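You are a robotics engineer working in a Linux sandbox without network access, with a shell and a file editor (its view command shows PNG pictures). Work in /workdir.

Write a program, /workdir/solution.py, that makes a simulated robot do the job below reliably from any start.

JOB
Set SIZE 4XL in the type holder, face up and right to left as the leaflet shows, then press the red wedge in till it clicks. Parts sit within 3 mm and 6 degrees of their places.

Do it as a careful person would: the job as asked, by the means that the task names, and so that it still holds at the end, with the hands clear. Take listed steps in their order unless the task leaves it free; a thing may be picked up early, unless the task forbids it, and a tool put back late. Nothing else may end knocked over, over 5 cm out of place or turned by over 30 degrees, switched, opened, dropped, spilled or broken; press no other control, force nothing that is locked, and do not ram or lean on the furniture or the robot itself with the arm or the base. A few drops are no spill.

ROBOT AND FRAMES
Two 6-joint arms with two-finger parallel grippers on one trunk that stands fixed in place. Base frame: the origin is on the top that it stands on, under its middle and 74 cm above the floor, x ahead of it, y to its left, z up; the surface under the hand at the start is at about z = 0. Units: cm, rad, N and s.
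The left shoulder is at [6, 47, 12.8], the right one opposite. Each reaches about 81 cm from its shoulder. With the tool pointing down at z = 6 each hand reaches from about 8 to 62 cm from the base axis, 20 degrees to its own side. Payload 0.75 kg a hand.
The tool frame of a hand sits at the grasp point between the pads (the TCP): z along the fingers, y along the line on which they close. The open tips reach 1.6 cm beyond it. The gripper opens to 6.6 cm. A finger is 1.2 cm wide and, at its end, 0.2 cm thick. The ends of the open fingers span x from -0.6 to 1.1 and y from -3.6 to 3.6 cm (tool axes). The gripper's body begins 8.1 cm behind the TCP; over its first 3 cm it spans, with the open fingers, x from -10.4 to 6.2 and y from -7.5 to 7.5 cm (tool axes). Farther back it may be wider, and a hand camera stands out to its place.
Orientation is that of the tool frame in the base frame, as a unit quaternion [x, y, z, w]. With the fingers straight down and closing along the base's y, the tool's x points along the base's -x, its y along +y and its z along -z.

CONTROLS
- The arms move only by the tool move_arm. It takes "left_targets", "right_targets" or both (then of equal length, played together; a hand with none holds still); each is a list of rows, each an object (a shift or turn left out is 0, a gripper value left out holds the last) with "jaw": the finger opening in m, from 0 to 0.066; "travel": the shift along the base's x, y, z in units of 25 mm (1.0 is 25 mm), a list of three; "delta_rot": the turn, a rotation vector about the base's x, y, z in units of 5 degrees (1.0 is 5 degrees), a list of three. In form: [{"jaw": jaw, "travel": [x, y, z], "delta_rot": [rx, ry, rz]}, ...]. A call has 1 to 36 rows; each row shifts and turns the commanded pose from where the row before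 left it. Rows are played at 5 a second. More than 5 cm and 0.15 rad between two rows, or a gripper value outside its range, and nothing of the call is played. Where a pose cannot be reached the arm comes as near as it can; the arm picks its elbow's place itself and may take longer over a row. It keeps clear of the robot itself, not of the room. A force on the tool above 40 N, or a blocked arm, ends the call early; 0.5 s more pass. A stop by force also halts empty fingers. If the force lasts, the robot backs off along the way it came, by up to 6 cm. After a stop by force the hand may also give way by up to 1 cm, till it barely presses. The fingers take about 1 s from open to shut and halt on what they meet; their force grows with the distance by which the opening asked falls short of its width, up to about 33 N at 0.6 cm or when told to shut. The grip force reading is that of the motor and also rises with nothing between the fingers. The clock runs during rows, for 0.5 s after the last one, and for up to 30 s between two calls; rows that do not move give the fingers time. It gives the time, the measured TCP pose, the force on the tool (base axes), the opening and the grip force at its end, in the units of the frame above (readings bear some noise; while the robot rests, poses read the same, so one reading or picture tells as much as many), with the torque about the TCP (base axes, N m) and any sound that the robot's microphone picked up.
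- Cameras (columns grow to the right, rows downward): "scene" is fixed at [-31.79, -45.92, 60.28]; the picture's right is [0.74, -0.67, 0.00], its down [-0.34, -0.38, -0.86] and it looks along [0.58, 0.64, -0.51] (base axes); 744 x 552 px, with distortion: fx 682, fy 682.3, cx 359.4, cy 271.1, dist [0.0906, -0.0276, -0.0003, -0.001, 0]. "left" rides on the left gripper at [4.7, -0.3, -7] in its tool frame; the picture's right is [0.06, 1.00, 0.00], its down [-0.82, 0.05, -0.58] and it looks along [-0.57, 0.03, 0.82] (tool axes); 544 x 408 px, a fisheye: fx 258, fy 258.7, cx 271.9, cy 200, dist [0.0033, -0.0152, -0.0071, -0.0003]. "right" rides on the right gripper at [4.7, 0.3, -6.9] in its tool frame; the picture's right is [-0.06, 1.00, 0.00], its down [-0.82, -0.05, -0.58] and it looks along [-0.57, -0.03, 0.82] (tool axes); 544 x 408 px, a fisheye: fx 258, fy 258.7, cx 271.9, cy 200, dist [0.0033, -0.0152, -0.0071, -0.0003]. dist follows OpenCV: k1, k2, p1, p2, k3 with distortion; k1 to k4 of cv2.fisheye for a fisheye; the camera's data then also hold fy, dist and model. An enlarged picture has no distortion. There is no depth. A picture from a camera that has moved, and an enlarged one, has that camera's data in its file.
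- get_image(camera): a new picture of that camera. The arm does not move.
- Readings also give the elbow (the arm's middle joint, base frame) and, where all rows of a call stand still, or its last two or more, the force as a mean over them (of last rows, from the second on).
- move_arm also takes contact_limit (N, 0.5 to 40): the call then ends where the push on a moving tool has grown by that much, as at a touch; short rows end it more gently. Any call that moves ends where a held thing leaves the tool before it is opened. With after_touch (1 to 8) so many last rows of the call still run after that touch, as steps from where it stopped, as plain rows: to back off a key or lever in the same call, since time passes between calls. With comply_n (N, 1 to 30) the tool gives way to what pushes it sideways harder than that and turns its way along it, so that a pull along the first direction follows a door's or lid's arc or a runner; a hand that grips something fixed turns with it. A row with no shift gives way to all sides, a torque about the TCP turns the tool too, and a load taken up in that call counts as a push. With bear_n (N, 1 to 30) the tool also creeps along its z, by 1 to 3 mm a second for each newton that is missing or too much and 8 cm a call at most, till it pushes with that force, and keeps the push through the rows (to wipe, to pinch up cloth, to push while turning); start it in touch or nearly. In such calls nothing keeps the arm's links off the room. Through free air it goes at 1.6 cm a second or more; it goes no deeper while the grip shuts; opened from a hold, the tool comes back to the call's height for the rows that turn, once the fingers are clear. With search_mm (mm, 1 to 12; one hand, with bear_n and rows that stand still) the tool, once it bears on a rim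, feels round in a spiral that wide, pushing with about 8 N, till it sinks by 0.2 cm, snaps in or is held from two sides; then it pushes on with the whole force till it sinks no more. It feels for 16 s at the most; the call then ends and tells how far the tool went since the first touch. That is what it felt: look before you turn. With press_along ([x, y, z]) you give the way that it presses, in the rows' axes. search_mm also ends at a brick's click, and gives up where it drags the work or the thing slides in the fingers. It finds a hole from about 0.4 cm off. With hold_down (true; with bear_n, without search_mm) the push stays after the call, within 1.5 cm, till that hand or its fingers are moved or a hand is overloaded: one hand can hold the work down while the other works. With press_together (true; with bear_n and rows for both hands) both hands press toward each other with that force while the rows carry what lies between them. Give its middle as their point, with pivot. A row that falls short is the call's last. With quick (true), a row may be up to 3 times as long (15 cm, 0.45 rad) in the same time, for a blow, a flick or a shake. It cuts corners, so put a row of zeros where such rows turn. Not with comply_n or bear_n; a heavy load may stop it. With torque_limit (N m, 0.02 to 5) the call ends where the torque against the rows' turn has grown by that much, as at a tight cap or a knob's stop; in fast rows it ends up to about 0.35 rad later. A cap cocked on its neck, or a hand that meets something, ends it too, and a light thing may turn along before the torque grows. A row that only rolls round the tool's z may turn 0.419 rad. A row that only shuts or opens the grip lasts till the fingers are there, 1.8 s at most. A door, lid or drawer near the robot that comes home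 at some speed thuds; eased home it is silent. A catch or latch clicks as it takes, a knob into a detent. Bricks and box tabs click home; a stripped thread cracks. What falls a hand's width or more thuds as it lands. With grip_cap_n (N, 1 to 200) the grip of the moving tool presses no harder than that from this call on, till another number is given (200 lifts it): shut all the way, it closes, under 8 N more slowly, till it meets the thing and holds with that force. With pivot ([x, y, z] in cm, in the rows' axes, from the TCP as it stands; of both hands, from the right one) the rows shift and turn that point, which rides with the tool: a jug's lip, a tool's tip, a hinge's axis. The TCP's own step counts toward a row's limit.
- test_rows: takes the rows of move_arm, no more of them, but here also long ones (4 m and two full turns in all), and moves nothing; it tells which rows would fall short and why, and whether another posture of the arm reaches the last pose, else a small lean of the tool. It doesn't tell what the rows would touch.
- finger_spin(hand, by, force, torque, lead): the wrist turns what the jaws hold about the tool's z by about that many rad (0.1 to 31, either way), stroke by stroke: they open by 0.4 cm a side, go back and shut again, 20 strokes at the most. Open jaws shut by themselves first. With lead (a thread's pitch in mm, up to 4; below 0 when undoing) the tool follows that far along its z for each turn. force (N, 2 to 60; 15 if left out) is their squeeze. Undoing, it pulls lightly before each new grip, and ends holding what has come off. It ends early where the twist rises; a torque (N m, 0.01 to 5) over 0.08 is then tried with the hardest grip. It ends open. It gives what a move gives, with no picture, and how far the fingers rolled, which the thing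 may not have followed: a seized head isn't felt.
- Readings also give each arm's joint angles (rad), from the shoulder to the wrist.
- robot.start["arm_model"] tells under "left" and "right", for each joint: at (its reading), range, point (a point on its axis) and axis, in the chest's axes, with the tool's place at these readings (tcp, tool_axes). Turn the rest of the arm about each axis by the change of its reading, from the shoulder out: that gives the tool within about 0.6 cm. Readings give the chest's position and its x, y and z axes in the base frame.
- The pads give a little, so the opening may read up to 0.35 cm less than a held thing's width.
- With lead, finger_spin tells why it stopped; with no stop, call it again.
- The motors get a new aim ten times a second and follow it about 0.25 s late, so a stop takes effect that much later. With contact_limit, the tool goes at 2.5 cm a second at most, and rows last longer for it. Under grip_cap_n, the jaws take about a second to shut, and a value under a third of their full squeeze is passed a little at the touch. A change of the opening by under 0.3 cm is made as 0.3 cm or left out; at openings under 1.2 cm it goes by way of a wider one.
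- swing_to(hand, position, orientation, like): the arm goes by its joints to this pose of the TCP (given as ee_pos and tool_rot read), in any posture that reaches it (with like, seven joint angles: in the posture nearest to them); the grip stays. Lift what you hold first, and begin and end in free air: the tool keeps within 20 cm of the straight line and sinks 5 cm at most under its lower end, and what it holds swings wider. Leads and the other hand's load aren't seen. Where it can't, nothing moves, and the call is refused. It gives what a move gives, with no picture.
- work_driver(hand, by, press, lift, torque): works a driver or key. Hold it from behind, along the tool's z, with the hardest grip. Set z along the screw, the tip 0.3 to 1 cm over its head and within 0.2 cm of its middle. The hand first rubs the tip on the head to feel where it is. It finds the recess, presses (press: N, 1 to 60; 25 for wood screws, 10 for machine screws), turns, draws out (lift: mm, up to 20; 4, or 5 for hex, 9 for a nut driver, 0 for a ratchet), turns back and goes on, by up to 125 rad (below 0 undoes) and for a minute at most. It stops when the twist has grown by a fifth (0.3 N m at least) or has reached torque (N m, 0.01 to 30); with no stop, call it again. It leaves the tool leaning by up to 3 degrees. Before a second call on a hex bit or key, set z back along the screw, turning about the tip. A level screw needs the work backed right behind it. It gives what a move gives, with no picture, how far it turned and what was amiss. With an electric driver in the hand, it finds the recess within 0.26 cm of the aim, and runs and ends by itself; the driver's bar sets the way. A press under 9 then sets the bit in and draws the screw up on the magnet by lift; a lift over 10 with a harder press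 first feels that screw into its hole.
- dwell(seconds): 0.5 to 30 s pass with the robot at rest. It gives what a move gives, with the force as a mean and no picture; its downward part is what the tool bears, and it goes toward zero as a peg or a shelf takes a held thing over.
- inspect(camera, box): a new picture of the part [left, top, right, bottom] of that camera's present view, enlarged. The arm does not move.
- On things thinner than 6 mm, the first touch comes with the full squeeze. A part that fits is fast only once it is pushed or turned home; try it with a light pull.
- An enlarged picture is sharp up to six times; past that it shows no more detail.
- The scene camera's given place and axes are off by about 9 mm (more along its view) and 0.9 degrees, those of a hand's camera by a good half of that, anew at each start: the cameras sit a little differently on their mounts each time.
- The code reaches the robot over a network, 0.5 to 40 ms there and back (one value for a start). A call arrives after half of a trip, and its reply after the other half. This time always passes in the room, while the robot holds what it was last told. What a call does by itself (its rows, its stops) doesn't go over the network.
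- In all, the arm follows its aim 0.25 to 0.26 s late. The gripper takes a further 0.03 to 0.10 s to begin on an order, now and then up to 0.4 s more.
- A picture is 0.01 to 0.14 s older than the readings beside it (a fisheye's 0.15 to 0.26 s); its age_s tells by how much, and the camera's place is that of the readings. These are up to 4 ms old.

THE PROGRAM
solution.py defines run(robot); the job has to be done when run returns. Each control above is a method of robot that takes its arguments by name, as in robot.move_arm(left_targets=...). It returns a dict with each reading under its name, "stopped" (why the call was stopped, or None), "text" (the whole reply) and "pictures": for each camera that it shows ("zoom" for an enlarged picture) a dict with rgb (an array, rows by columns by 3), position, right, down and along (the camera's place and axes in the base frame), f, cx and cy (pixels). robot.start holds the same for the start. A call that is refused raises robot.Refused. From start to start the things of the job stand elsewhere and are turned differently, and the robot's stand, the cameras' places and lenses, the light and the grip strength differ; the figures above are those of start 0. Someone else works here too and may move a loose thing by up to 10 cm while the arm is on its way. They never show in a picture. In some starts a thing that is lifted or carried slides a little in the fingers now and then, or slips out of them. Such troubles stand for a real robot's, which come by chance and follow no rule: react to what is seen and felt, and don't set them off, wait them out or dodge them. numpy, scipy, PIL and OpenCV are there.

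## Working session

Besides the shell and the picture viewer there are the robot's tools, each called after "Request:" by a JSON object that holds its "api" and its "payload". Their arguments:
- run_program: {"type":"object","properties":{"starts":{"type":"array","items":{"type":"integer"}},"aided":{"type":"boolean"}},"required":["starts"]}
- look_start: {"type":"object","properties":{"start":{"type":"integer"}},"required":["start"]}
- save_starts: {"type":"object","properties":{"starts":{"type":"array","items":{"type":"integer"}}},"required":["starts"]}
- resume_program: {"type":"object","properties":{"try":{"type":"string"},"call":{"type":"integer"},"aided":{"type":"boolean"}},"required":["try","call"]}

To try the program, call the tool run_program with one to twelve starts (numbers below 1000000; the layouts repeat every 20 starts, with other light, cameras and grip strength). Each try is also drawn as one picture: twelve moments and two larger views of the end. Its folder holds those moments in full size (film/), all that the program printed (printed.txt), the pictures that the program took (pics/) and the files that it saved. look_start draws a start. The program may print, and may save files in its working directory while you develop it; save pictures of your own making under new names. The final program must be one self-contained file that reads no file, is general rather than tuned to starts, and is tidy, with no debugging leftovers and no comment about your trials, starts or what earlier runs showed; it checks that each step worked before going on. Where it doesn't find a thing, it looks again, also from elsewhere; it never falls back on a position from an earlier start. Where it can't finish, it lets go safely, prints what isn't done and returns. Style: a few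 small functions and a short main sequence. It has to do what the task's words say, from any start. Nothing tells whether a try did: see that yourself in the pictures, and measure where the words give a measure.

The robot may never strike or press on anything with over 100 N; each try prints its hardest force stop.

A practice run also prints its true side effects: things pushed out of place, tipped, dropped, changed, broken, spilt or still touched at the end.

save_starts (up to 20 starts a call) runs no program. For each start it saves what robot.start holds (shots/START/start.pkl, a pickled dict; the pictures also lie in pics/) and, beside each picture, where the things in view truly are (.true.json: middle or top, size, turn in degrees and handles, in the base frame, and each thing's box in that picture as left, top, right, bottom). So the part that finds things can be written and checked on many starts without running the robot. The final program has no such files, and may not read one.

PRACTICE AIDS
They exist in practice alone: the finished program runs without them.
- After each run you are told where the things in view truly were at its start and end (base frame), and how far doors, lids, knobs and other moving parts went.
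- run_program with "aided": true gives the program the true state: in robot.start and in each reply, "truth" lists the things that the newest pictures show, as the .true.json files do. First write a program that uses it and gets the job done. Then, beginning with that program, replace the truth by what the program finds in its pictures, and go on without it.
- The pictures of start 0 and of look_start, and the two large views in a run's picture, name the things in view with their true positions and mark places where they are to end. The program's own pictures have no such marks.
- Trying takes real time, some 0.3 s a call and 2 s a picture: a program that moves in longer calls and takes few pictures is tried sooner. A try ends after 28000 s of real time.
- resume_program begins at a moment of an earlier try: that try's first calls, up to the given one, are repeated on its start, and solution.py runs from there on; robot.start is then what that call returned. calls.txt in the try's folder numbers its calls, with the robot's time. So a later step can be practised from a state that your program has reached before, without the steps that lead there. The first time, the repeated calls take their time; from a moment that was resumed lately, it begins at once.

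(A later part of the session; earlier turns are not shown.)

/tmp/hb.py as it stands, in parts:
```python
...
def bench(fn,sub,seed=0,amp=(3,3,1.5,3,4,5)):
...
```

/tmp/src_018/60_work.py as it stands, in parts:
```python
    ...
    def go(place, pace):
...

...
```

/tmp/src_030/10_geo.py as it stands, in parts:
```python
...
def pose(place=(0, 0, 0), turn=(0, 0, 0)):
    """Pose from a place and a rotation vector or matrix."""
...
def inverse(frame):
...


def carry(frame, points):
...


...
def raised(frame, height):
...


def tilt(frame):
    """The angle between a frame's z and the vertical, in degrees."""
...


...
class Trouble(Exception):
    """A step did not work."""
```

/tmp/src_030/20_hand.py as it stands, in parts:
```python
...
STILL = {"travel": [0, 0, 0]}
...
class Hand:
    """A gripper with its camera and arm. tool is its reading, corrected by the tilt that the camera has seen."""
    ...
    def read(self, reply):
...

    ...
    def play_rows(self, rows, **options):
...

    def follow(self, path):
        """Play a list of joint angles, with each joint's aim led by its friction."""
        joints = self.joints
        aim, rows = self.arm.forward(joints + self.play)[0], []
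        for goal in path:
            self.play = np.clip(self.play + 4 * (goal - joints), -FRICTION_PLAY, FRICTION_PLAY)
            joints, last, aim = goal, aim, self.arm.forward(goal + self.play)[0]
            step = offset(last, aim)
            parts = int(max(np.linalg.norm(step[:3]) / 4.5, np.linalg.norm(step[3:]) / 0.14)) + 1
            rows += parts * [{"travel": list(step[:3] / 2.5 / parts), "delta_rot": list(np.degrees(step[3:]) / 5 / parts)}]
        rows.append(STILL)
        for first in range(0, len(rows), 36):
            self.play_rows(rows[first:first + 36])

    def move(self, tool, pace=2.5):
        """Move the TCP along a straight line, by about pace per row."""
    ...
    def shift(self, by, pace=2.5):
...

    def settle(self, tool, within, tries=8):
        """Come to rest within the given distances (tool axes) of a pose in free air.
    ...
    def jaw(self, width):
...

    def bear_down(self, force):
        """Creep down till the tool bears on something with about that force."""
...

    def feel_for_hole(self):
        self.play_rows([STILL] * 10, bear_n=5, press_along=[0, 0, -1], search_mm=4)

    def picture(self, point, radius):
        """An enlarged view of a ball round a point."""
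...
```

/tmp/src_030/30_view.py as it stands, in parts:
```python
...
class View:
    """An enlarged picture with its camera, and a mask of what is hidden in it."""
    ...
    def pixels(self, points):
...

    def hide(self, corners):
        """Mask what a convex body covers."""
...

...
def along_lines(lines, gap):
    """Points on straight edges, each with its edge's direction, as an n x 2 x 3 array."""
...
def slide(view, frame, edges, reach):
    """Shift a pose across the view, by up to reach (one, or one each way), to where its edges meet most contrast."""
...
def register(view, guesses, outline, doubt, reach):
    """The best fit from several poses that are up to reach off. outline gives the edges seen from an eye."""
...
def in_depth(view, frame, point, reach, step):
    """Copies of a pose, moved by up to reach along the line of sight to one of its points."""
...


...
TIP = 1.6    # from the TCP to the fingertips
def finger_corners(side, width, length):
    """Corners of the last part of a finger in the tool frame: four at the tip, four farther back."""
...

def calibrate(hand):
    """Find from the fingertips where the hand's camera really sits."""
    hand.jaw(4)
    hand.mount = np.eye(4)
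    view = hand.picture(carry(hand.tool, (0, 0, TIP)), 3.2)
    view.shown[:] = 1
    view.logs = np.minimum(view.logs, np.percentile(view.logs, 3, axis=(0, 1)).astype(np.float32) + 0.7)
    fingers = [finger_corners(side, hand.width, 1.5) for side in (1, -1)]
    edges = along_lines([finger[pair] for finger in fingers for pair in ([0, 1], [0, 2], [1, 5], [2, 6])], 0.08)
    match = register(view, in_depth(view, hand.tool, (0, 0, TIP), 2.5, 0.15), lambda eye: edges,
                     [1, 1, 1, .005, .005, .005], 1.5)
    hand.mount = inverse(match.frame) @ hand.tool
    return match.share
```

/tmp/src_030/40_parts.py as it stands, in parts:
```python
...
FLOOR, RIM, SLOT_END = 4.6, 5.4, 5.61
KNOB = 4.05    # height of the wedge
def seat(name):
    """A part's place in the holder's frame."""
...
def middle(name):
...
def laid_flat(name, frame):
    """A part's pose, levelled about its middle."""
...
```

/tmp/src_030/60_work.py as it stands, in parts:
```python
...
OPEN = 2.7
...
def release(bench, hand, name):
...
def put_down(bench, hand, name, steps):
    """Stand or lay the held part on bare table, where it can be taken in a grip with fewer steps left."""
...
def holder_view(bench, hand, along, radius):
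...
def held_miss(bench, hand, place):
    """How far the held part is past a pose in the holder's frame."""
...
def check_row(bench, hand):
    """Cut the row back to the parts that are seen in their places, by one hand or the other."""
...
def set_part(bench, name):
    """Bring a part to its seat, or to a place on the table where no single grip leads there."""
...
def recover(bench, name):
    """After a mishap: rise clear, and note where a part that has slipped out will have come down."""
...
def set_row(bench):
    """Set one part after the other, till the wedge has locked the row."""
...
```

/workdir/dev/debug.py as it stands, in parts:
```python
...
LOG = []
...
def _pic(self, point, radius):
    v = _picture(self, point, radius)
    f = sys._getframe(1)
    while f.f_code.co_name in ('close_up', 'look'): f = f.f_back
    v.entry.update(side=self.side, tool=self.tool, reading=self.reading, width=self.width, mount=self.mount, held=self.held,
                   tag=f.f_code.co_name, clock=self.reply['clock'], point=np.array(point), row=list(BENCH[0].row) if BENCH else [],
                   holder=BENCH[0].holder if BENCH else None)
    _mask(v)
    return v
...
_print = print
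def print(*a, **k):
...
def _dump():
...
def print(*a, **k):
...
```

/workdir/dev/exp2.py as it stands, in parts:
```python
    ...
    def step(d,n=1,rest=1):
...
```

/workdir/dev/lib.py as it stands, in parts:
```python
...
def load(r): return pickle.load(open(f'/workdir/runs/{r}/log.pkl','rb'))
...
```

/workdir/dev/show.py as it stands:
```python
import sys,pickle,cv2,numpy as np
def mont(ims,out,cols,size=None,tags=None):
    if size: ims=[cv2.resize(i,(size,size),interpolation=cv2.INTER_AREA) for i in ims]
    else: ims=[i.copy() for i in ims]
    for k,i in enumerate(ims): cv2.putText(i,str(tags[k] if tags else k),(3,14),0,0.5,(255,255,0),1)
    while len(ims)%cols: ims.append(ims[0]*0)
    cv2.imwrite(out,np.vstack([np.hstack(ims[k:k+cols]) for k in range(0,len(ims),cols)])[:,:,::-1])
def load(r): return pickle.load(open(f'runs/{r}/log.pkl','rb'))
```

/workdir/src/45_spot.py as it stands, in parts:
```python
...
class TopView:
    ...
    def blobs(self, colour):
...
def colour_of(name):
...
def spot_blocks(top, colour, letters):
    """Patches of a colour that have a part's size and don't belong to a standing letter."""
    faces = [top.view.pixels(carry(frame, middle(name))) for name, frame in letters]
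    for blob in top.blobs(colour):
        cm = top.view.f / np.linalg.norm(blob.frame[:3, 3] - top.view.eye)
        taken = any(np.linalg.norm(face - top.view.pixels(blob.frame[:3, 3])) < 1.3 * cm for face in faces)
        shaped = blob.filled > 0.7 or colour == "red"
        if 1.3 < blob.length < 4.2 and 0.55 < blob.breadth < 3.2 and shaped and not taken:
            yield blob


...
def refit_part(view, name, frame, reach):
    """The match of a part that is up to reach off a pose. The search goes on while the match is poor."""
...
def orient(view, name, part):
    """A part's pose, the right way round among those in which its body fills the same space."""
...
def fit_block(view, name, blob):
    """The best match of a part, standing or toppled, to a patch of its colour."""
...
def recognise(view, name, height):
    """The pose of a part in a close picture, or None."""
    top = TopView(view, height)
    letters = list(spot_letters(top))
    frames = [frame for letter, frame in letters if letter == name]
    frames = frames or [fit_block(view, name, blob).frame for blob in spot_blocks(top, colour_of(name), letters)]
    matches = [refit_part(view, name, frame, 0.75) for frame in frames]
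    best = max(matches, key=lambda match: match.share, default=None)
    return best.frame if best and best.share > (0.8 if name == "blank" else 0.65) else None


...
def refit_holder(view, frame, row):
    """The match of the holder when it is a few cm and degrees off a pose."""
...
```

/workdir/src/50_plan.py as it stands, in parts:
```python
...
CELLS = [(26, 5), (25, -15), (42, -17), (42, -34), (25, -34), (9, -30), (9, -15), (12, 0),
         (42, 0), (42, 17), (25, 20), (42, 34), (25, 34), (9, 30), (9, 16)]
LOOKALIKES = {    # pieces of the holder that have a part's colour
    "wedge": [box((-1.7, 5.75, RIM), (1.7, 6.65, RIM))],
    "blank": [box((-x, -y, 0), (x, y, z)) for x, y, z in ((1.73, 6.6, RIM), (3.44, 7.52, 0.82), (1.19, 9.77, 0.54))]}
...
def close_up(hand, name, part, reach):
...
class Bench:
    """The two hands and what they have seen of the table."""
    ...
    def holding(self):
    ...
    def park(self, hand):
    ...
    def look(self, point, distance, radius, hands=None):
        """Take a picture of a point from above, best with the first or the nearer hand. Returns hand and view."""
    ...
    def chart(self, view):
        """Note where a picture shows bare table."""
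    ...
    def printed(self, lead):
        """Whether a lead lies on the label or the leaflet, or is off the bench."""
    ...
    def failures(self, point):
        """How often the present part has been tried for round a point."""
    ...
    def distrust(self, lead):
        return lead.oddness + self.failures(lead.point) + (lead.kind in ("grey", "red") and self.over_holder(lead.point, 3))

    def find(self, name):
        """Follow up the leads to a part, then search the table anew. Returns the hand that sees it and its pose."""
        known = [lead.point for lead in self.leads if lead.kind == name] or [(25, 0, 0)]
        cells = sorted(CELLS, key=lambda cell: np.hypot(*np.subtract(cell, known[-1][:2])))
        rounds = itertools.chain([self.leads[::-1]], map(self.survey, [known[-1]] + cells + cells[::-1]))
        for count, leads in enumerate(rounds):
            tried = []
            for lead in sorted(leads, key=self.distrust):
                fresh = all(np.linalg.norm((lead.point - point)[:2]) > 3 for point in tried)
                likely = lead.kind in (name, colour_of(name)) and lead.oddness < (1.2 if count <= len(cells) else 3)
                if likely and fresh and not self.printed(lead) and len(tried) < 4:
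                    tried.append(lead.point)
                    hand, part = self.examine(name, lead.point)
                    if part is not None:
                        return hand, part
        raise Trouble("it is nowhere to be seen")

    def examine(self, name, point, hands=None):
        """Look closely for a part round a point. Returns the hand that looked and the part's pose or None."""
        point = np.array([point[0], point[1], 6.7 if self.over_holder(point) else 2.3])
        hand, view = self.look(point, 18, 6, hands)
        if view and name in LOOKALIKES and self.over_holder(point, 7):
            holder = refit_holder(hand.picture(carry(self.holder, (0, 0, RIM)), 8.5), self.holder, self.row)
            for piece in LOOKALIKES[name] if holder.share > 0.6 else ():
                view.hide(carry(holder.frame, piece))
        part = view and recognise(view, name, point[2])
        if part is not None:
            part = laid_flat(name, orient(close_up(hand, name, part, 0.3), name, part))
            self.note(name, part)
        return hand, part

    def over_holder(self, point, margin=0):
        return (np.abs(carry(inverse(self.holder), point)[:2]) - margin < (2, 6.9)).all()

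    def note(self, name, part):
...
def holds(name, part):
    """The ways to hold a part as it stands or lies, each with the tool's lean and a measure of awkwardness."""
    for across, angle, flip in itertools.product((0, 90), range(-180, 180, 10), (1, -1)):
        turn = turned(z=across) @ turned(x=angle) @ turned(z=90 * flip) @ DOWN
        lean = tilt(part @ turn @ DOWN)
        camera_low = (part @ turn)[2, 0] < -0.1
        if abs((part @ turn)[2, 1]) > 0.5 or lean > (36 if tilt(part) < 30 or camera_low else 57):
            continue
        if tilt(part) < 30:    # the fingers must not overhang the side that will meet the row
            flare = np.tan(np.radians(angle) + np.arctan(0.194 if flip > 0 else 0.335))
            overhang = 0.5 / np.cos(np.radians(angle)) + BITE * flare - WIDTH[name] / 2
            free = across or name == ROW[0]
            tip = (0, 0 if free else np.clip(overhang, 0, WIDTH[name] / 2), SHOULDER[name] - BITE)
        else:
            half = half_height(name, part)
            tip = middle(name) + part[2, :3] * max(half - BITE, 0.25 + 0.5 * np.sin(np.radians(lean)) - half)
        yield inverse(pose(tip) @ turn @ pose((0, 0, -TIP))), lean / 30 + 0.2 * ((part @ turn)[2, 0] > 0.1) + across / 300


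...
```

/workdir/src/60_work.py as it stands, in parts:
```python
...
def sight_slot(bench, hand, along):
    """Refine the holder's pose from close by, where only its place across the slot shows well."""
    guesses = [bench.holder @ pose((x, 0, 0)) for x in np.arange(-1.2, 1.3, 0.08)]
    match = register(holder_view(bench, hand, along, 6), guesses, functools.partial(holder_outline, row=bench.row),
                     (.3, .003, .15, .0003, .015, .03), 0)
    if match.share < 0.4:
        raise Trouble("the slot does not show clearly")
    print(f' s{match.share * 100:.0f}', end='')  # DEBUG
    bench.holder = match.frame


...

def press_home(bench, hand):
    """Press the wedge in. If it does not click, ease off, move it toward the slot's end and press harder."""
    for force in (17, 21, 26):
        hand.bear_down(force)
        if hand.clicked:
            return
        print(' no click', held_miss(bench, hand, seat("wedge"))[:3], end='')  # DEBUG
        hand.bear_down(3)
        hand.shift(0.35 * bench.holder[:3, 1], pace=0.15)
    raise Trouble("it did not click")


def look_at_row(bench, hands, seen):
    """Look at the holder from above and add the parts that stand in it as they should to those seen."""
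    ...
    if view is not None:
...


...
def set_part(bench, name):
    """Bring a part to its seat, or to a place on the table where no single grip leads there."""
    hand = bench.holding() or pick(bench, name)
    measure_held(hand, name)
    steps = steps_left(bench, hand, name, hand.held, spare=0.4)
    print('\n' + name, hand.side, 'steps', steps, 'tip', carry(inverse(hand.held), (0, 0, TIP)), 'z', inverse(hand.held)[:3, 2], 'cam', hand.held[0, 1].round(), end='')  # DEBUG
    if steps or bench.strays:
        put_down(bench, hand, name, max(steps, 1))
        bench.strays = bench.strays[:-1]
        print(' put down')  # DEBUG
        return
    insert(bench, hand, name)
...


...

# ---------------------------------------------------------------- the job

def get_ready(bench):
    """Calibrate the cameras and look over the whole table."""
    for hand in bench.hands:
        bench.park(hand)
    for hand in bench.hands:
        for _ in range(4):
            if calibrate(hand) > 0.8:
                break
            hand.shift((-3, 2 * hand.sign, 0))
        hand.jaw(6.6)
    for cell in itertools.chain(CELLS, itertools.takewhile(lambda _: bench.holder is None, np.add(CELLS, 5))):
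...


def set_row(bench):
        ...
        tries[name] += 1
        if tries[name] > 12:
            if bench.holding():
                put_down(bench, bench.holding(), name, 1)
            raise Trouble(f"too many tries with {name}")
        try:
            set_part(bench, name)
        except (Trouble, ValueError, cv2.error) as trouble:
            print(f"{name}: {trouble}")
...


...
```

View /workdir/dev/a.png

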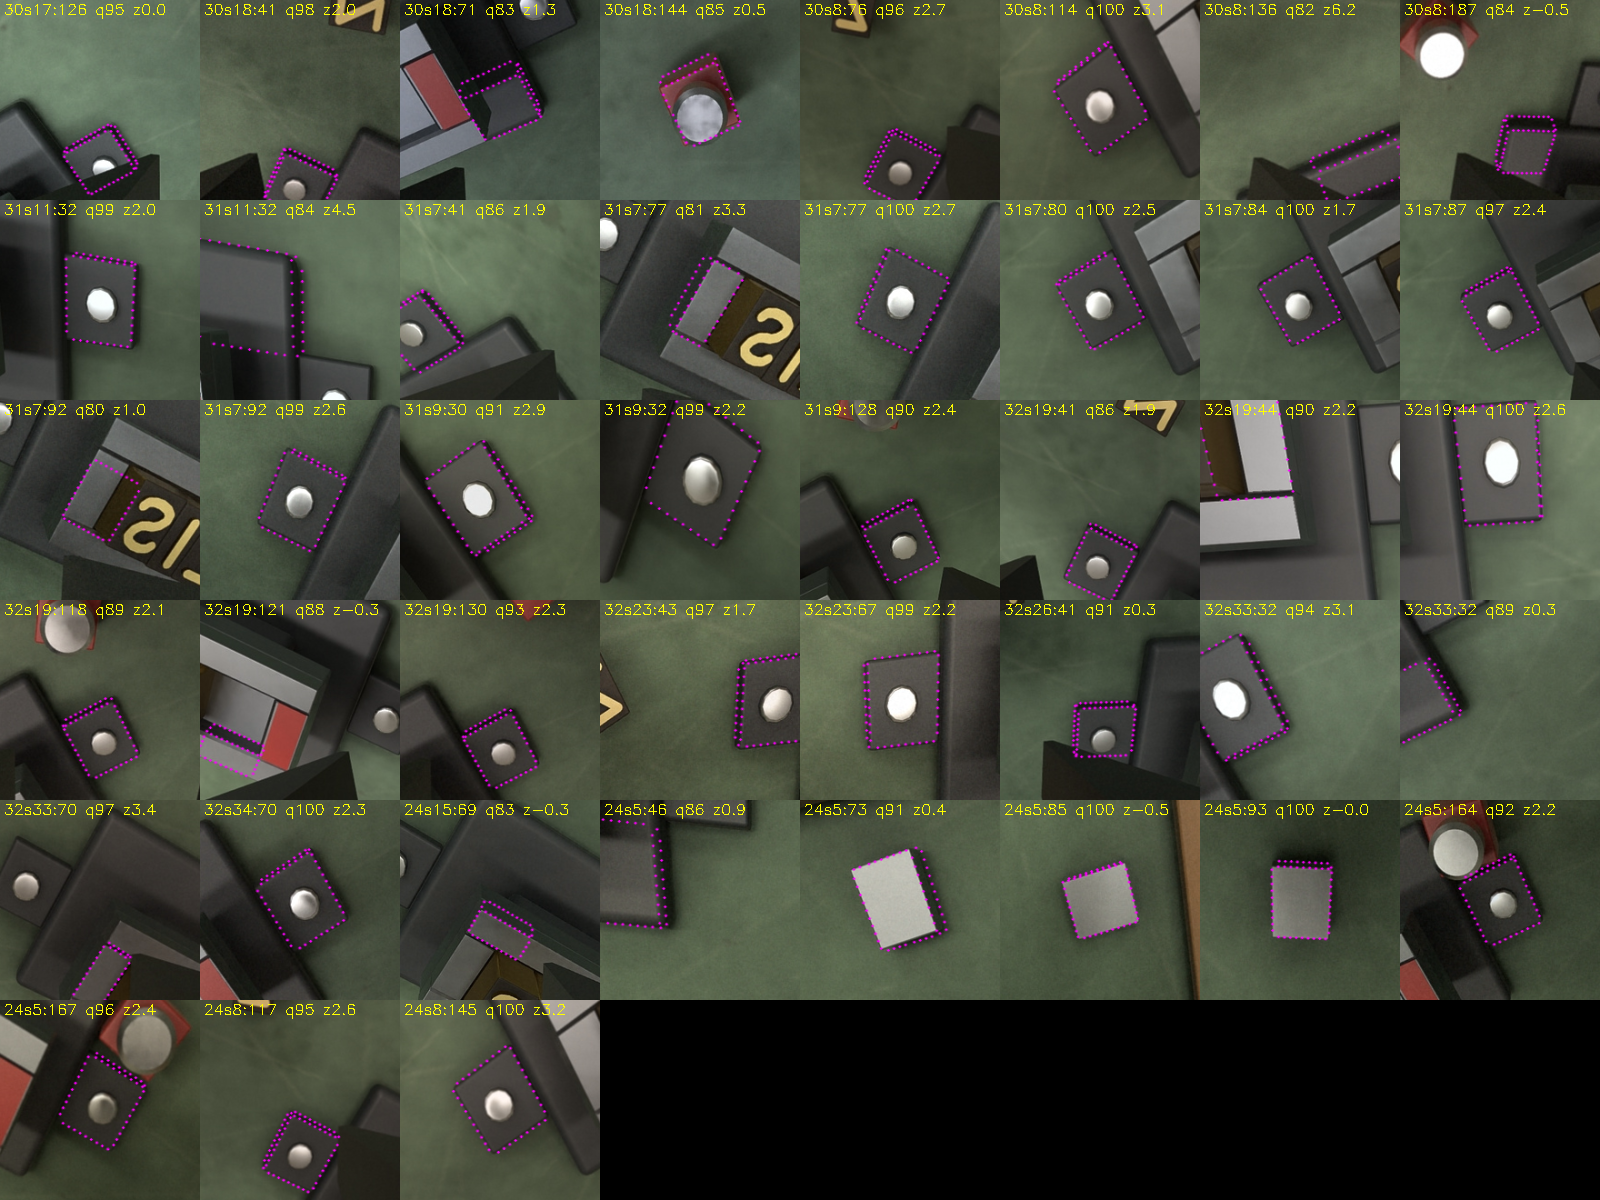

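```bash
cd /workdir; export OMP_NUM_THREADS=1; grep -h -o "^wedge.*" runs/03*/detail.txt | grep " down \[" | sed 's/.*cam/cam/; s/H0\.[0-9]* S.*//; s/H1\.00 S.*//' | cut -c1-260; cat > /tmp/t.py <<'E'
exec(open('/workdir/dev/lib.py').read())
import os
for d in sorted(glob.glob('/workdir/runs/03[12]*_start*')):
    run=os.path.basename(d); L=load(run)
    print(run,[round(max(f['q'] for f in e['fits']),2) for e in L if e['tag']=='examine' and e['fits'] and len(e['fits'][0]['edges'])>300 and len(e['fits'])>1 and np.linalg.norm(e['point']-carry(e['holder'],(0,0,RIM)))<.01],
      'standing blank',[round(max(f['q'] for f in e['fits']),2) for i,e in enumerate(L) if e['tag']=='examine' and len(e['row'])==4 and e['fits'] and L[i-1]['clock']!=e['clock']])
E
python /tmp/t.py; grep -m3 -i "grip" runs/032_start33/calls.txt; ls runs/032_start33 | head
```

```text
cam -1.0 H0.97 s98 s94 [-0.04 -0.05 -0.01] down [-0.01 -0.11  0.05] slid [-0.01 -0.08  0.06] down [ 0.02 -0.1   0.03] 
cam 1.0 H0.98 s86 s74 [ 0.02 -0.05 -0.11] slid [-0.08  0.2   1.23] down [-0.04 -0.1   0.15] slid [-0.07 -0.02  0.16] down [-0.07 -0.03  0.16] 
cam 1.0 H0.99 s70 s71 [-0.13  0.11 -0.12] s71 [0.   0.08 0.1 ] slid [-0.14  0.17  1.36] down [ 0.08 -0.1   0.11] slid [ 0.01 -0.02  0.11] down [ 0.01 -0.02  0.11] 
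cam 1.0 H0.97 s73 s58 [-0.15  0.15 -0.25] s56 [0.16 0.01 0.31] s67 [-0.23  0.05 -0.05] s71 [ 0.02 -0.01  0.02] slid [-0.25 -0.03  1.33] rim [-0.11 -0.22  0.81] down [-0.03 -0.07  0.15] slid [-0.01  0.02  0.18] down [-0.01  0.02  0.17] 
cam 1.0 H0.99 s69 s57 [0.04 0.07 0.06] down [-0.04  0.02  0.23] slid [-0.05  0.02  0.24] down [-0.04  0.02  0.24] 
cam 1.0 H0.98 s63 s76 [-0.15  0.06 -0.27] s69 [0.01 0.01 0.07] down [0.06 0.01 0.24] slid [0.05 0.01 0.24] down [0.05 0.02 0.24] 
cam 1.0 H1.00 s54 s43 [-0.15  0.09  0.07] s41 [-0.11  0.03  0.11] s43 [0.05 0.09 0.12] rim [0.05 0.09 1.52] down [-0.15 -0.08  0.84] s45wedge: the slot does not show clearly @748 p141
cam 1.0 H0.99 s79 s73 [ 0.03  0.06 -0.04] down [-0.    0.06  0.27] slid [-0.01  0.06  0.27] down [-0.01  0.06  0.27] 
cam 1.0 H0.98 s77 s67 [ 0.09  0.02 -0.27] down [-0.05 -0.04  0.16] slid [-0.07 -0.01  0.17] down [-0.08 -0.01  0.17] 
cam 1.0 H0.98 s86 s75 [0.12 0.08 0.01] s82 [0.05 0.   0.09] slid [-0.04  0.05  1.34] rim [ 0.11 -0.23  0.79] down [-0.06 -0.09  0.16] slid [-0.08 -0.03  0.17] down [-0.06 -0.03  0.14] 
cam 1.0 H0.96 s84 s77 [0.04 0.04 0.08] down [-0.02 -0.09  0.09] slid [-0.01 -0.08  0.1 ] down [-0.02 -0.08  0.09] 
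cam 1.0 H0.96 s85 s82 [ 0.   -0.04 -0.15] slid [-0.16  0.    1.06] down [-0.05 -0.12  0.04] slid [-0.07 -0.05  0.05] down [-0.08 -0.05  0.06] 
cam 1.0 H0.95 s76 s80 [0.04 0.03 0.2 ] down [ 0.04 -0.05  0.09] slid [ 0.01 -0.05  0.1 ] down [ 0.01 -0.06  0.11] 
cam 1.0 H0.97 s81 s76 [ 0.11 -0.05  0.13] down [ 0.09 -0.04  0.12] slid [ 0.07 -0.01  0.12] down [0.08 0.   0.12] 
cam 1.0 H0.98 s86 s82 [-0.01  0.07 -0.04] down [ 0.07 -0.03  0.12] slid [ 0.06 -0.04  0.12] down [ 0.06 -0.04  0.13] no click [ 0.07  0.15 -0.02] no click [ 0.08  0.67 -0.59] no click [ 0.06  0.65 -0.58]wedge: it did not click @758 p136
cam 1.0 H0.98 s86 s83 [-0.08 -0.04 -0.07] down [ 0.06 -0.01  0.14] slid [ 0.05 -0.01  0.14] down [ 0.05 -0.01  0.15] 
cam 1.0 H0.94 s88 s83 [-0.03  0.01 -0.01] down [-0.   -0.04  0.13] slid [ 0.01 -0.04  0.14] down [ 0.   -0.05  0.14] 
031_start10 [np.float64(0.92)] standing blank [np.float64(0.93)]
031_start11 [] standing blank [np.float64(0.98)]
031_start2 [] standing blank [np.float64(0.99)]
031_start4 [np.float64(0.93)] standing blank [np.float64(0.9), np.float64(0.84)]
031_start7 [np.float64(0.91), np.float64(0.96), np.float64(0.86), np.float64(0.98), np.float64(0.92), np.float64(0.99), np.float64(0.99)] standing blank [np.float64(0.48), np.float64(0.97)]
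031_start9 [np.float64(0.93)] standing blank [np.float64(0.99), np.float64(0.99)]
032_start12 [] standing blank []
032_start19 [np.float64(0.93), np.float64(0.91), np.float64(0.92)] standing blank [np.float64(0.97)]
032_start23 [np.float64(0.98)] standing blank [np.float64(1.0)]
032_start26 [np.float64(0.87)] standing blank [np.float64(0.9)]
032_start33 [np.float64(0.93)] standing blank [np.float64(1.0)]
032_start34 [np.float64(0.96), np.float64(0.93), np.float64(0.92), np.float64(0.94), np.float64(0.96)] standing blank [np.float64(0.5), np.float64(0.99)]
calls.txt
detail.txt
film
film.png
log.pkl
pics
printed.txt
solution.py
```

```bash
cd /workdir; ls -t dev/*.py | head -12; cp solution.py /tmp/solution_032.py; rm -rf /tmp/src_032; cp -r src /tmp/src_032; cat runs/027_start15/solution.py | tail -40; sed -n 464,472p runs/032_start33/calls.txt
```

```text
dev/t_false2.py
dev/t_false.py
dev/t_cal2.py
dev/mk_cal.py
dev/t_cal.py
dev/t_slot.py
dev/lib.py
dev/exp9.py
dev/mkpart.py
dev/mkhold.py
dev/m.py
dev/debug.py
import numpy as np
def run(robot):
    def show(tag, r):
        t = robot.get_image(camera='left').get('truth') or []
        w = [x for x in t if 'wedge' in str(x.get('name', x))][0]
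        heard = r['text'][r['text'].find('heard'):][:40] if 'heard' in r['text'] else ''
        print(tag, r['left_ee_pos'], r['left_force'], heard, w['centre'], w['foot_top_z'], w['tilt'], w['yaw'])
    S = {"travel": [0, 0, 0]}
    def bear(f):
        r = robot.move_arm(left_targets=[S] * 13, bear_n=f, press_along=[0, 0, -1]); show(f'bear{f}', r); return 'heard' in r['text']
    bear(12)
    for k in range(3):
        r = robot.move_arm(left_targets=[{"travel": [0, .08, 0.1]}, S]); show('shift', r)
    for f in (12, 16, 21, 26):
        if bear(f): break
    for k in range(6):
        r = robot.move_arm(left_targets=[{"travel": [0, 0, 0.15]}, S]); show('pull', r)
    for f in (3, 6, 9, 12, 16):
        if bear(f): break
464 725.2 s move_arm
465 728.3 s move_arm
466 729.4 s move_arm
467 732.6 s move_arm
468 735.7 s move_arm
469 738.8 s move_arm
470 740.1 s move_arm
471 743.3 s move_arm
472 746.4 s move_arm
```

```bash
cd /workdir; cat > solution.py <<'E'
import numpy as np
def run(robot):
    def show(tag, r):
        t = robot.get_image(camera='right').get('truth') or []
        w = [x for x in t if 'wedge' in str(x.get('name', x))][0]
        heard = r['text'][r['text'].find('heard'):][:40] if 'heard' in r['text'] else ''
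        print(tag, r['right_ee_pos'], r['right_force'], r['right_gripper_force'], r['right_width'], heard, w['centre'], w['foot_top_z'], w['tilt'], w['yaw'])
    S = {"travel": [0, 0, 0]}
    show('start', robot.start)
    def bear(f):
        r = robot.move_arm(right_targets=[S] * 13, bear_n=f, press_along=[0, 0, -1]); show(f'bear{f}', r); return 'heard' in r['text']
    for f in (12, 15, 17, 17, 19, 21, 24, 27):
        if bear(f): break
E
```

```text
(no output)
```

Request:
{"api": "resume_program", "payload": {"try": "032_start33", "call": 467, "aided": true}}

```text
start 33: the program ran to its end; ended at 758 s after 17 calls; force stops 0; side effects: type wedge is still touched; picture: runs/033_start33/film.png
truly, at the start (base frame, cm): letter s type middle [21.7, -32.4, 1.2], turned 73.0 degrees; letter i type middle [29.2, 12.9, 1.2], turned 78.0 degrees; letter z type middle [11.8, -16.4, 1.2], turned 35.0 degrees; letter e type middle [31.8, 25.4, 1.2], turned 70.0 degrees; blank type middle [34.5, 20.0, 1.0], turned 19.0 degrees; figure four type middle [22.9, -25.2, 1.2], turned -12.0 degrees; letter x type middle [18.7, 31.0, 1.2], turned -28.0 degrees; letter l type middle [7.8, -20.1, 1.2], turned 148.0 degrees; locking wedge middle [12.0, 1.3, 2.0], turned -172.0 degrees; type leaflet middle [50.4, 6.6, 13.3], turned -97.0 degrees; type stick middle [28.3, 24.2, 0.9], turned -103.0 degrees; letter m type middle [18.0, 20.5, 2.4], turned -90.0 degrees; letter t type middle [27.5, -18.3, 2.4], turned -90.0 degrees; type stick middle [18.0, 20.5, 0.9], turned -90.0 degrees; sample label middle [34.0, -1.0, 0.1], turned -87.0 degrees; type stick middle [27.5, -22.5, 0.9], turned -90.0 degrees
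truly, at the end (base frame, cm): letter s type middle [23.5, -5.9, 5.8], turned -90.0 degrees; letter i type middle [23.5, -4.9, 5.8], turned -90.0 degrees; letter z type middle [23.5, -3.9, 5.8], turned -90.0 degrees; letter e type middle [23.5, -2.7, 5.8], turned -90.0 degrees; blank type middle [23.5, -1.7, 5.6], turned -90.0 degrees; figure four type middle [23.5, -0.5, 5.8], turned -90.0 degrees; letter x type middle [23.5, 0.8, 5.8], turned -89.0 degrees; letter l type middle [23.5, 2.1, 5.8], turned -90.0 degrees; locking wedge middle [23.5, 3.9, 6.7], turned 90.0 degrees; sample label middle [34.0, -1.0, 0.1], turned -87.0 degrees; letter m type middle [18.0, 20.5, 2.4], turned -90.0 degrees; type stick middle [18.0, 20.5, 0.9], turned -90.0 degrees; type stick middle [28.3, 24.1, 0.9], turned -102.0 degrees; letter t type middle [27.5, -18.3, 2.4], turned -90.0 degrees; type leaflet middle [50.4, 6.6, 13.3], turned -97.0 degrees; type stick middle [27.5, -22.5, 0.9], turned -90.0 degrees
start [23.31, 2.95, 7.81] [-3.5, -11.9, 4.2] 27.1 1.71  [23.5, 3.7, 6.8] [4.7, 8.8] 1 90.0
bear12 [23.32, 3.0, 7.77] [-1.6, -6.2, 14.4] 26.7 1.71  [23.5, 3.7, 6.7] [4.7, 8.8] 2 90.0
bear15 [23.32, 3.01, 7.75] [-2.0, -7.5, 15.5] 27.4 1.71  [23.5, 3.7, 6.7] [4.7, 8.8] 3 90.0
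bear17 [23.31, 3.05, 7.69] [-2.9, -7.9, 17.5] 26.8 1.71  [23.5, 3.8, 6.7] [4.6, 8.8] 4 90.0
bear17 [23.32, 3.15, 7.64] [-2.2, -9.1, 16.9] 26.8 1.71  [23.5, 3.8, 6.7] [4.6, 8.8] 6 90.0
bear19 [23.3, 3.28, 7.47] [-2.1, -7.3, 19.5] 27.0 1.71  [23.5, 3.9, 6.7] [4.6, 8.8] 8 90.0
bear21 [23.33, 3.42, 7.16] [-2.6, -8.3, 20.4] 26.7 1.71  [23.5, 3.9, 6.7] [4.6, 8.9] 8 90.0
bear24 [23.33, 3.44, 7.11] [-2.5, -7.5, 25.7] 26.8 1.71  [23.5, 3.9, 6.7] [4.6, 8.9] 8 90.0
bear27 [23.32, 3.45, 7.1] [-2.5, -9.0, 28.2] 27.3 1.71  [23.5, 3.9, 6.7] [4.6, 8.9] 8 90.0
```

```bash
cd /workdir; sed -i 's/    for f in (12, 15, 17, 17, 19, 21, 24, 27):/    for k in range(2):\n        r = robot.move_arm(right_targets=[{"travel": [0, -.06, 0]}, S]); show("back", r)\n    for f in (9, 12, 15, 17, 19, 21):/' solution.py; tail -5 solution.py
```

```text
        r = robot.move_arm(right_targets=[S] * 13, bear_n=f, press_along=[0, 0, -1]); show(f'bear{f}', r); return 'heard' in r['text']
    for k in range(2):
        r = robot.move_arm(right_targets=[{"travel": [0, -.06, 0]}, S]); show("back", r)
    for f in (9, 12, 15, 17, 19, 21):
        if bear(f): break
```

Request:
{"api": "resume_program", "payload": {"try": "032_start33", "call": 467, "aided": true}}

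```text
start 33: the program ran to its end; ended at 753 s after 17 calls; force stops 0; side effects: type wedge is still touched; picture: runs/034_start33/film.png
truly, at the start (base frame, cm): letter s type middle [21.7, -32.4, 1.2], turned 73.0 degrees; letter i type middle [29.2, 12.9, 1.2], turned 78.0 degrees; letter z type middle [11.8, -16.4, 1.2], turned 35.0 degrees; letter e type middle [31.8, 25.4, 1.2], turned 70.0 degrees; blank type middle [34.5, 20.0, 1.0], turned 19.0 degrees; figure four type middle [22.9, -25.2, 1.2], turned -12.0 degrees; letter x type middle [18.7, 31.0, 1.2], turned -28.0 degrees; letter l type middle [7.8, -20.1, 1.2], turned 148.0 degrees; locking wedge middle [12.0, 1.3, 2.0], turned -172.0 degrees; type leaflet middle [50.4, 6.6, 13.3], turned -97.0 degrees; type stick middle [28.3, 24.2, 0.9], turned -103.0 degrees; letter m type middle [18.0, 20.5, 2.4], turned -90.0 degrees; letter t type middle [27.5, -18.3, 2.4], turned -90.0 degrees; type stick middle [18.0, 20.5, 0.9], turned -90.0 degrees; sample label middle [34.0, -1.0, 0.1], turned -87.0 degrees; type stick middle [27.5, -22.5, 0.9], turned -90.0 degrees
truly, at the end (base frame, cm): letter s type middle [23.5, -5.9, 5.8], turned -90.0 degrees; letter i type middle [23.5, -4.9, 5.8], turned -90.0 degrees; letter z type middle [23.5, -3.9, 5.8], turned -90.0 degrees; letter e type middle [23.5, -2.7, 5.8], turned -90.0 degrees; blank type middle [23.5, -1.7, 5.6], turned -90.0 degrees; figure four type middle [23.5, -0.5, 5.8], turned -90.0 degrees; letter x type middle [23.5, 0.8, 5.8], turned -89.0 degrees; letter l type middle [23.5, 2.1, 5.8], turned -90.0 degrees; locking wedge middle [23.5, 3.7, 6.6], turned 90.0 degrees; sample label middle [34.0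, -1.0, 0.1], turned -87.0 degrees; letter m type middle [18.0, 20.5, 2.4], turned -90.0 degrees; type stick middle [18.0, 20.5, 0.9], turned -90.0 degrees; type stick middle [28.3, 24.1, 0.9], turned -102.0 degrees; letter t type middle [27.5, -18.3, 2.4], turned -90.0 degrees; type leaflet middle [50.4, 6.6, 13.3], turned -97.0 degrees; type stick middle [27.5, -22.5, 0.9], turned -90.0 degrees
start [23.31, 2.95, 7.81] [-3.5, -11.9, 4.2] 27.1 1.71  [23.5, 3.7, 6.8] [4.7, 8.8] 1 90.0
back [23.31, 2.96, 7.81] [-0.7, -3.8, 6.8] 27.1 1.71  [23.5, 3.7, 6.8] [4.7, 8.8] 1 90.0
back [23.31, 2.96, 7.8] [-0.3, 0.6, 9.6] 26.4 1.71  [23.5, 3.7, 6.7] [4.7, 8.8] 1 90.0
bear9 [23.31, 2.95, 7.8] [0.4, 0.2, 10.0] 27.0 1.71  [23.5, 3.7, 6.7] [4.7, 8.8] 1 90.0
bear12 [23.31, 2.94, 7.79] [0.0, -2.6, 13.2] 27.2 1.71  [23.5, 3.7, 6.7] [4.7, 8.8] 1 90.0
bear15 [23.31, 2.94, 7.78] [-1.0, -4.4, 16.7] 26.6 1.71  [23.5, 3.7, 6.7] [4.7, 8.8] 1 90.0
bear17 [23.31, 2.96, 7.76] [-1.6, -6.6, 17.9] 26.9 1.71  [23.5, 3.7, 6.7] [4.7, 8.8] 1 90.0
bear19 [23.31, 2.99, 7.68] [-1.8, -7.0, 19.1] 27.2 1.71  [23.5, 3.7, 6.7] [4.7, 8.8] 2 90.0
bear21 [23.28, 3.18, 7.25] [-3.1, -8.1, 20.3] 26.8 1.71 heard: snap [23.5, 3.7, 6.6] [4.6, 8.7] 1 90.0
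```

```bash
cd /workdir
python - <<'E'
import re
def sub(path, old, new):
    s=open(path).read(); assert s.count(old)==1,(path,old[:40],s.count(old)); open(path,'w').write(s.replace(old,new))
s=open('src/30_view.py').read()
sub('src/30_view.py', s[s.index('def calibrate(hand):'):], '''def calibrate(hand):
    """Find from the fingertips where the hand's camera really sits."""
    hand.jaw(4)
    fingers = [finger_corners(side, hand.width, 1.5) for side in (1, -1)]
    edges = along_lines([finger[pair] for finger in fingers for pair in ([0, 1], [0, 2], [1, 5], [2, 6])], 0.08)
    for _ in range(6):
        view = hand.picture(carry(hand.tool, (0, 0, TIP)), 4)
        table = np.median(view.logs, axis=(0, 1))
        view.logs, view.shown[:] = np.clip(view.logs, table - 0.8, table - 0.2), 1    # leaves only dark on light
        guesses = [guess for aside in itertools.product(np.linspace(-1.6, 1.6, 5), repeat=2)
                   for guess in in_depth(view, pose(view.camera[:3, :2] @ aside) @ hand.tool, (0, 0, TIP), 2.5, 0.2)]
        match = register(view, guesses, lambda eye: edges, [1, 1, 1, .005, .005, .005], 0.45)
        if match.share > 0.8:
            hand.mount = inverse(match.frame) @ hand.tool
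            return
        hand.shift((3, 0, 0))
    raise Trouble("the fingertips do not show")
''')
sub('src/60_work.py','''        for _ in range(4):
            if calibrate(hand) > 0.8:
                break
            hand.shift((-3, 2 * hand.sign, 0))
''','''        calibrate(hand)
''')
sub('src/45_spot.py','''    """Patches of a colour that have a part's size and don't belong to a standing letter."""
    faces = [top.view.pixels(carry(frame, middle(name))) for name, frame in letters]
''','''    """Patches of a colour that have a part's size and are neither a standing letter nor the wedge's knob."""
    others = [carry(frame, middle(name)) for name, frame in letters]
    others += [blob.frame[:3, 3] for blob in top.blobs("red") if colour == "grey"]
''')
sub('src/45_spot.py','''        taken = any(np.linalg.norm(face - top.view.pixels(blob.frame[:3, 3])) < 1.3 * cm for face in faces)
''','''        taken = any(np.linalg.norm(top.view.pixels(other) - top.view.pixels(blob.frame[:3, 3])) < 1.3 * cm
                    for other in others)
''')
sub('src/45_spot.py','''    frames = [frame for letter, frame in letters if letter == name]
    frames = frames or [fit_block(view, name, blob).frame for blob in spot_blocks(top, colour_of(name), letters)]
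    matches = [refit_part(view, name, frame, 0.75) for frame in frames]
    best = max(matches, key=lambda match: match.share, default=None)
    return best.frame if best and best.share > (0.8 if name == "blank" else 0.65) else None
''','''    read = [frame for letter, frame in letters if letter == name]
    frames = read or [fit_block(view, name, blob).frame for blob in spot_blocks(top, colour_of(name), letters)]
    matches = [refit_part(view, name, frame, 0.75) for frame in frames]
    plain = not read and name != "wedge"    # a plain block is easily mistaken, the more so if it does not stand
    matches = [match for match in matches if match.share > (0.8 + 0.06 * (tilt(match.frame) > 30) if plain else 0.65)]
    return max(matches, key=lambda match: match.share).frame if matches else None
''')
sub('src/50_plan.py','''        known = [lead.point for lead in self.leads if lead.kind == name] or [(25, 0, 0)]
        cells = sorted(CELLS, key=lambda cell: np.hypot(*np.subtract(cell, known[-1][:2])))
        rounds = itertools.chain([self.leads[::-1]], map(self.survey, [known[-1]] + cells + cells[::-1]))
''','''        own = [lead for lead in self.leads[::-1] if lead.kind == name and not self.printed(lead)]
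        last = own[0].point[:2] if own else np.array(CELLS[0])
        cells = sorted(CELLS, key=lambda cell: np.linalg.norm(cell - last))
        rounds = itertools.chain([own or self.leads[::-1]], map(self.survey, [last] + cells + cells[::-1]))
''')
s=open('src/50_plan.py').read()
sub('src/50_plan.py', s[s.index('    def examine(self'):s.index('    def over_holder')], '''    def look_for(self, name, point, hands):
        """Look closely for a part round a point. Returns the hand that looked and the part's pose or None."""
        point = np.array([point[0], point[1], 6.7 if self.over_holder(point) else 2.3])
        hand, view = self.look(point, 18, 6, hands)
        if view and name in LOOKALIKES and self.over_holder(point, 7):
            holder = refit_holder(hand.picture(carry(self.holder, (0, 0, RIM)), 8.5), self.holder, self.row)
            for piece in LOOKALIKES[name] if holder.share > 0.6 else ():
                view.hide(carry(holder.frame, piece))
        return hand, view and recognise(view, name, point[2])

    def examine(self, name, point, hands=None):
        """Like look_for, but makes sure of what shows only at the picture's edge, and of the way round it is."""
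        hand, part = self.look_for(name, point, hands)
        if part is not None and np.linalg.norm((carry(part, middle(name)) - point)[:2]) > 4:
            hand, part = self.look_for(name, carry(part, middle(name)), hands)
        if part is not None:
            part = laid_flat(name, orient(close_up(hand, name, part, 0.3), name, part))
            self.note(name, part)
        return hand, part

''')
sub('src/20_hand.py','''    def feel_for_hole(self):
''','''    def ease(self):
        """Take back the sideways push with which the tool leans on something."""
        for _ in range(2):
            self.play_rows([{"travel": list(np.multiply(self.reply[self.side + "_force"], (1, 1, 0)) / 150)}, STILL])

    def feel_for_hole(self):
''')
s=open('src/60_work.py').read()
sub('src/60_work.py', s[s.index('def press_home'):s.index('def look_at_row')], '''def press_knob(bench, hand):
    """Press on the wedge's knob with the closed fingertips."""
    knob = carry(bench.holder @ seat("wedge"), (0, 0, KNOB))
    tool = pose(knob, hand.tool[:3, :3]) @ pose((0, 0, -TIP))
    hand.move(raised(tool, 2), pace=0.6)
    hand.jaw(0)
    hand.settle(raised(tool, 1), 0.15)
    hand.bear_down(3)
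    hand.ease()
    hand.bear_down(25)
    hand.shift((0, 0, 3), pace=0.6)
    hand.jaw(OPEN)


def press_home(bench, hand):
    """Press the wedge straight in and let go. It slides in the fingers if that takes much force: then press its knob."""
    hand.ease()
    hand.bear_down(17)
    print(' pressed', hand.clicked, held_miss(bench, hand, seat("wedge"))[:3], end='')  # DEBUG
    release(bench, hand, "wedge")
    if not hand.clicked:
        press_knob(bench, hand)
    if not hand.clicked:
        raise Trouble("it did not click")
    bench.locked = True


''')
sub('src/60_work.py','''        press_home(bench, hand)
        bench.locked = True
    bench.row.append(seat(name))
    release(bench, hand, name)
''','''        press_home(bench, hand)
    else:
        release(bench, hand, name)
    bench.row.append(seat(name))
''')
sub('src/60_work.py','''    guesses = [bench.holder @ pose((x, 0, 0)) for x in np.arange(-1.2, 1.3, 0.08)]
    match = register(holder_view(bench, hand, along, 6), guesses, functools.partial(holder_outline, row=bench.row),
                     (.3, .003, .15, .0003, .015, .03), 0)
    if match.share < 0.4:
''','''    def refit(frame):
        guesses = [frame @ pose((x, 0, 0)) for x in np.arange(-1.2, 1.3, 0.08)]
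        outline = functools.partial(holder_outline, row=bench.row)
        return register(view, guesses, outline, (.3, .003, .15, .0003, .015, .03), 0)

    view = holder_view(bench, hand, along, 6)
    match = refit(bench.holder)
    if match.share < 0.6:    # it may be nearer or farther than it seemed from afar
        other = max(map(refit, in_depth(view, match.frame, (0, along, RIM), 0.8, 0.25)), key=lambda match: match.share)
        match = other if other.share > match.share + 0.13 else match
    if match.share < 0.4:
''')
sub('src/60_work.py','''        if tries[name] > 12:
            if bench.holding():
                put_down(bench, bench.holding(), name, 1)
            raise Trouble(f"too many tries with {name}")
        try:
            set_part(bench, name)
''','''        hand = bench.holding()
        if tries[name] > TRIES + 3 * bool(hand):
            raise Trouble(f"too many tries with {name}")
        try:
            if hand and (tries[name] % 4 == 0 or tries[name] > TRIES):    # this hold leads nowhere
                put_down(bench, hand, name, 1)
            else:
                set_part(bench, name)
''')
sub('src/60_work.py','''# ---------------------------------------------------------------- the job

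''','''# ---------------------------------------------------------------- the job

TRIES = 14    # for each part


''')
E
sed -i "s/in ('close_up', 'look')/in ('close_up', 'look', 'look_for')/" dev/debug.py; bash dev/build.sh; python -m pyflakes solution.py 2>&1 | head; cat src/*.py | grep -v '# DEBUG' | awk 'length>120{print FILENAME": "NR": "length}'
```

```text
python3.13: No module named pyflakes
-: 194: 123
-: 923: 124
-: 992: 122
-: 1338: 121
```

Request:
{"api": "save_starts", "payload": {"starts": [33]}}

```text
shots/33: start.pkl, pics/000_scene.true.json, pics/000_right.true.json, pics/000_left.true.json
```

```bash
cd /workdir; python - <<'E'
def sub(path, old, new):
    s=open(path).read(); assert s.count(old)==1,(path,old[:40],s.count(old)); open(path,'w').write(s.replace(old,new))
sub('src/30_view.py','''        view.logs, view.shown[:] = np.clip(view.logs, table - 0.8, table - 0.2), 1    # leaves only dark on light
''','''        view.logs = np.clip(view.logs, table - 0.8, table - 0.2)    # leaves only dark on light
        view.shown[:] = 1
''')
sub('src/60_work.py','''"""Press the wedge straight in and let go. It slides in the fingers if that takes much force: then press its knob."""''','''"""Press the wedge straight in and let go. If that takes more force than the grip bears, press on its knob."""''')
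sub('src/20_hand.py','''            rows += parts * [{"travel": list(step[:3] / 2.5 / parts), "delta_rot": list(np.degrees(step[3:]) / 5 / parts)}]
''','''            step /= parts
            rows += parts * [{"travel": list(step[:3] / 2.5), "delta_rot": list(np.degrees(step[3:]) / 5)}]
''')
sub('src/50_plan.py','''        return lead.oddness + self.failures(lead.point) + (lead.kind in ("grey", "red") and self.over_holder(lead.point, 3))
''','''        lookalike = lead.kind in ("grey", "red") and self.over_holder(lead.point, 3)
        return lead.oddness + self.failures(lead.point) + lookalike
''')
sub('src/50_plan.py','''        yield inverse(pose(tip) @ turn @ pose((0, 0, -TIP))), lean / 30 + 0.2 * ((part @ turn)[2, 0] > 0.1) + across / 300
''','''        effort = lean / 30 + 0.2 * ((part @ turn)[2, 0] > 0.1) + across / 300
        yield inverse(pose(tip) @ turn @ pose((0, 0, -TIP))), effort
''')
E
cat > dev/resume.py <<'E'

def resumed(robot, run, idx):
    """A bench as it was at a picture of an earlier run."""
    now = robot.start
    class R:
        start = pickle.load(open(f"/workdir/shots/{int(run.split('start')[1])}/start.pkl", 'rb'))
        def __getattr__(self, k): return getattr(robot, k)
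    b = Bench(R()); L = pickle.load(open(f'/workdir/runs/{run}/log.pkl', 'rb'))
    for e in L[:idx + 1]:
        h = b.hands[e['side'] == 'left']
        if e['tag'] == 'survey':
            p = dict(e['pic']); p['rgb'] = cv2.imdecode(p['rgb'], 1); v = View(p, e['camera']); LOG.pop()
            v.shown = cv2.imdecode(e['shown'], 0).astype(np.float32) / 255; b.chart(v)
        h.skew = e['tool'][:3, :3] @ e['reading'][:3, :3].T; h.mount = e['mount']
        for o in b.hands: o.held = None
        h.held = e['held']; b.holder = e['holder']; b.row = e['row']
    for o in b.hands: o.read(now); o.clicked = False
    return b, h
E
cat > /tmp/exp.py <<'E'
def run(robot):
    try:
        bench, hand = resumed(robot, '032_start33', 135)
        press_home(bench, hand)
        bench.row.append(seat("wedge")); check_row(bench, hand); bench.park(hand)
    finally:
        _dump(); _print(open('detail.txt').read())
E
cat src/*.py dev/debug.py dev/resume.py /tmp/exp.py > solution.py; python -c "import ast;ast.parse(open('solution.py').read())"
```

```text
(no output)
```

Request:
{"api": "resume_program", "payload": {"try": "032_start33", "call": 467}}

```text
start 33: the program ran to its end; ended at 775 s after 22 calls; force stops 0; side effects: none; picture: runs/036_start33/film.png
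truly, at the start (base frame, cm): letter s type middle [21.7, -32.4, 1.2], turned 73.0 degrees; letter i type middle [29.2, 12.9, 1.2], turned 78.0 degrees; letter z type middle [11.8, -16.4, 1.2], turned 35.0 degrees; letter e type middle [31.8, 25.4, 1.2], turned 70.0 degrees; blank type middle [34.5, 20.0, 1.0], turned 19.0 degrees; figure four type middle [22.9, -25.2, 1.2], turned -12.0 degrees; letter x type middle [18.7, 31.0, 1.2], turned -28.0 degrees; letter l type middle [7.8, -20.1, 1.2], turned 148.0 degrees; locking wedge middle [12.0, 1.3, 2.0], turned -172.0 degrees; type leaflet middle [50.4, 6.6, 13.3], turned -97.0 degrees; type stick middle [28.3, 24.2, 0.9], turned -103.0 degrees; letter m type middle [18.0, 20.5, 2.4], turned -90.0 degrees; letter t type middle [27.5, -18.3, 2.4], turned -90.0 degrees; type stick middle [18.0, 20.5, 0.9], turned -90.0 degrees; sample label middle [34.0, -1.0, 0.1], turned -87.0 degrees; type stick middle [27.5, -22.5, 0.9], turned -90.0 degrees
truly, at the end (base frame, cm): letter s type middle [23.5, -5.9, 5.8], turned -90.0 degrees; letter i type middle [23.5, -4.9, 5.8], turned -90.0 degrees; letter z type middle [23.5, -3.9, 5.8], turned -90.0 degrees; letter e type middle [23.5, -2.7, 5.8], turned -90.0 degrees; blank type middle [23.5, -1.7, 5.6], turned -90.0 degrees; figure four type middle [23.5, -0.5, 5.8], turned -90.0 degrees; letter x type middle [23.5, 0.8, 5.8], turned -89.0 degrees; letter l type middle [23.5, 2.1, 5.8], turned -90.0 degrees; locking wedge middle [23.5, 3.7, 6.6], turned 90.0 degrees; letter m type middle [18.0, 20.5, 2.4], turned -90.0 degrees; type stick middle [28.3, 24.1, 0.9], turned -102.0 degrees; type stick middle [18.0, -22.5, 0.9], turned -90.0 degrees; type stick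 middle [27.5, -22.5, 0.9], turned -90.0 degrees; lower die middle [27.0, -50.3, 3.7], turned -90.0 degrees; letter t type middle [27.5, -18.3, 2.4], turned -90.0 degrees; type stick middle [18.0, 20.5, 0.9], turned -90.0 degrees
 pressed False [0.09 0.01 0.09] H0.95 S100 -0.04 I100 -0.03 Z99 -0.02 E100 -0.01 497 0.01 X100 0.05 L96 0.05 w98 -0.01 @765 p1
```

```bash
cd /workdir; cat > /tmp/exp.py <<'E'
def run(robot):
    try:
        bench, hand = resumed(robot, '032_start33', 135)
        release(bench, hand, "wedge"); recover(bench, "wedge")
        set_row(bench)
        for h in bench.hands: bench.park(h)
    finally:
        _dump(); _print(open('detail.txt').read())
E
cat src/*.py dev/debug.py dev/resume.py /tmp/exp.py > solution.py
```

```text
(no output)
```

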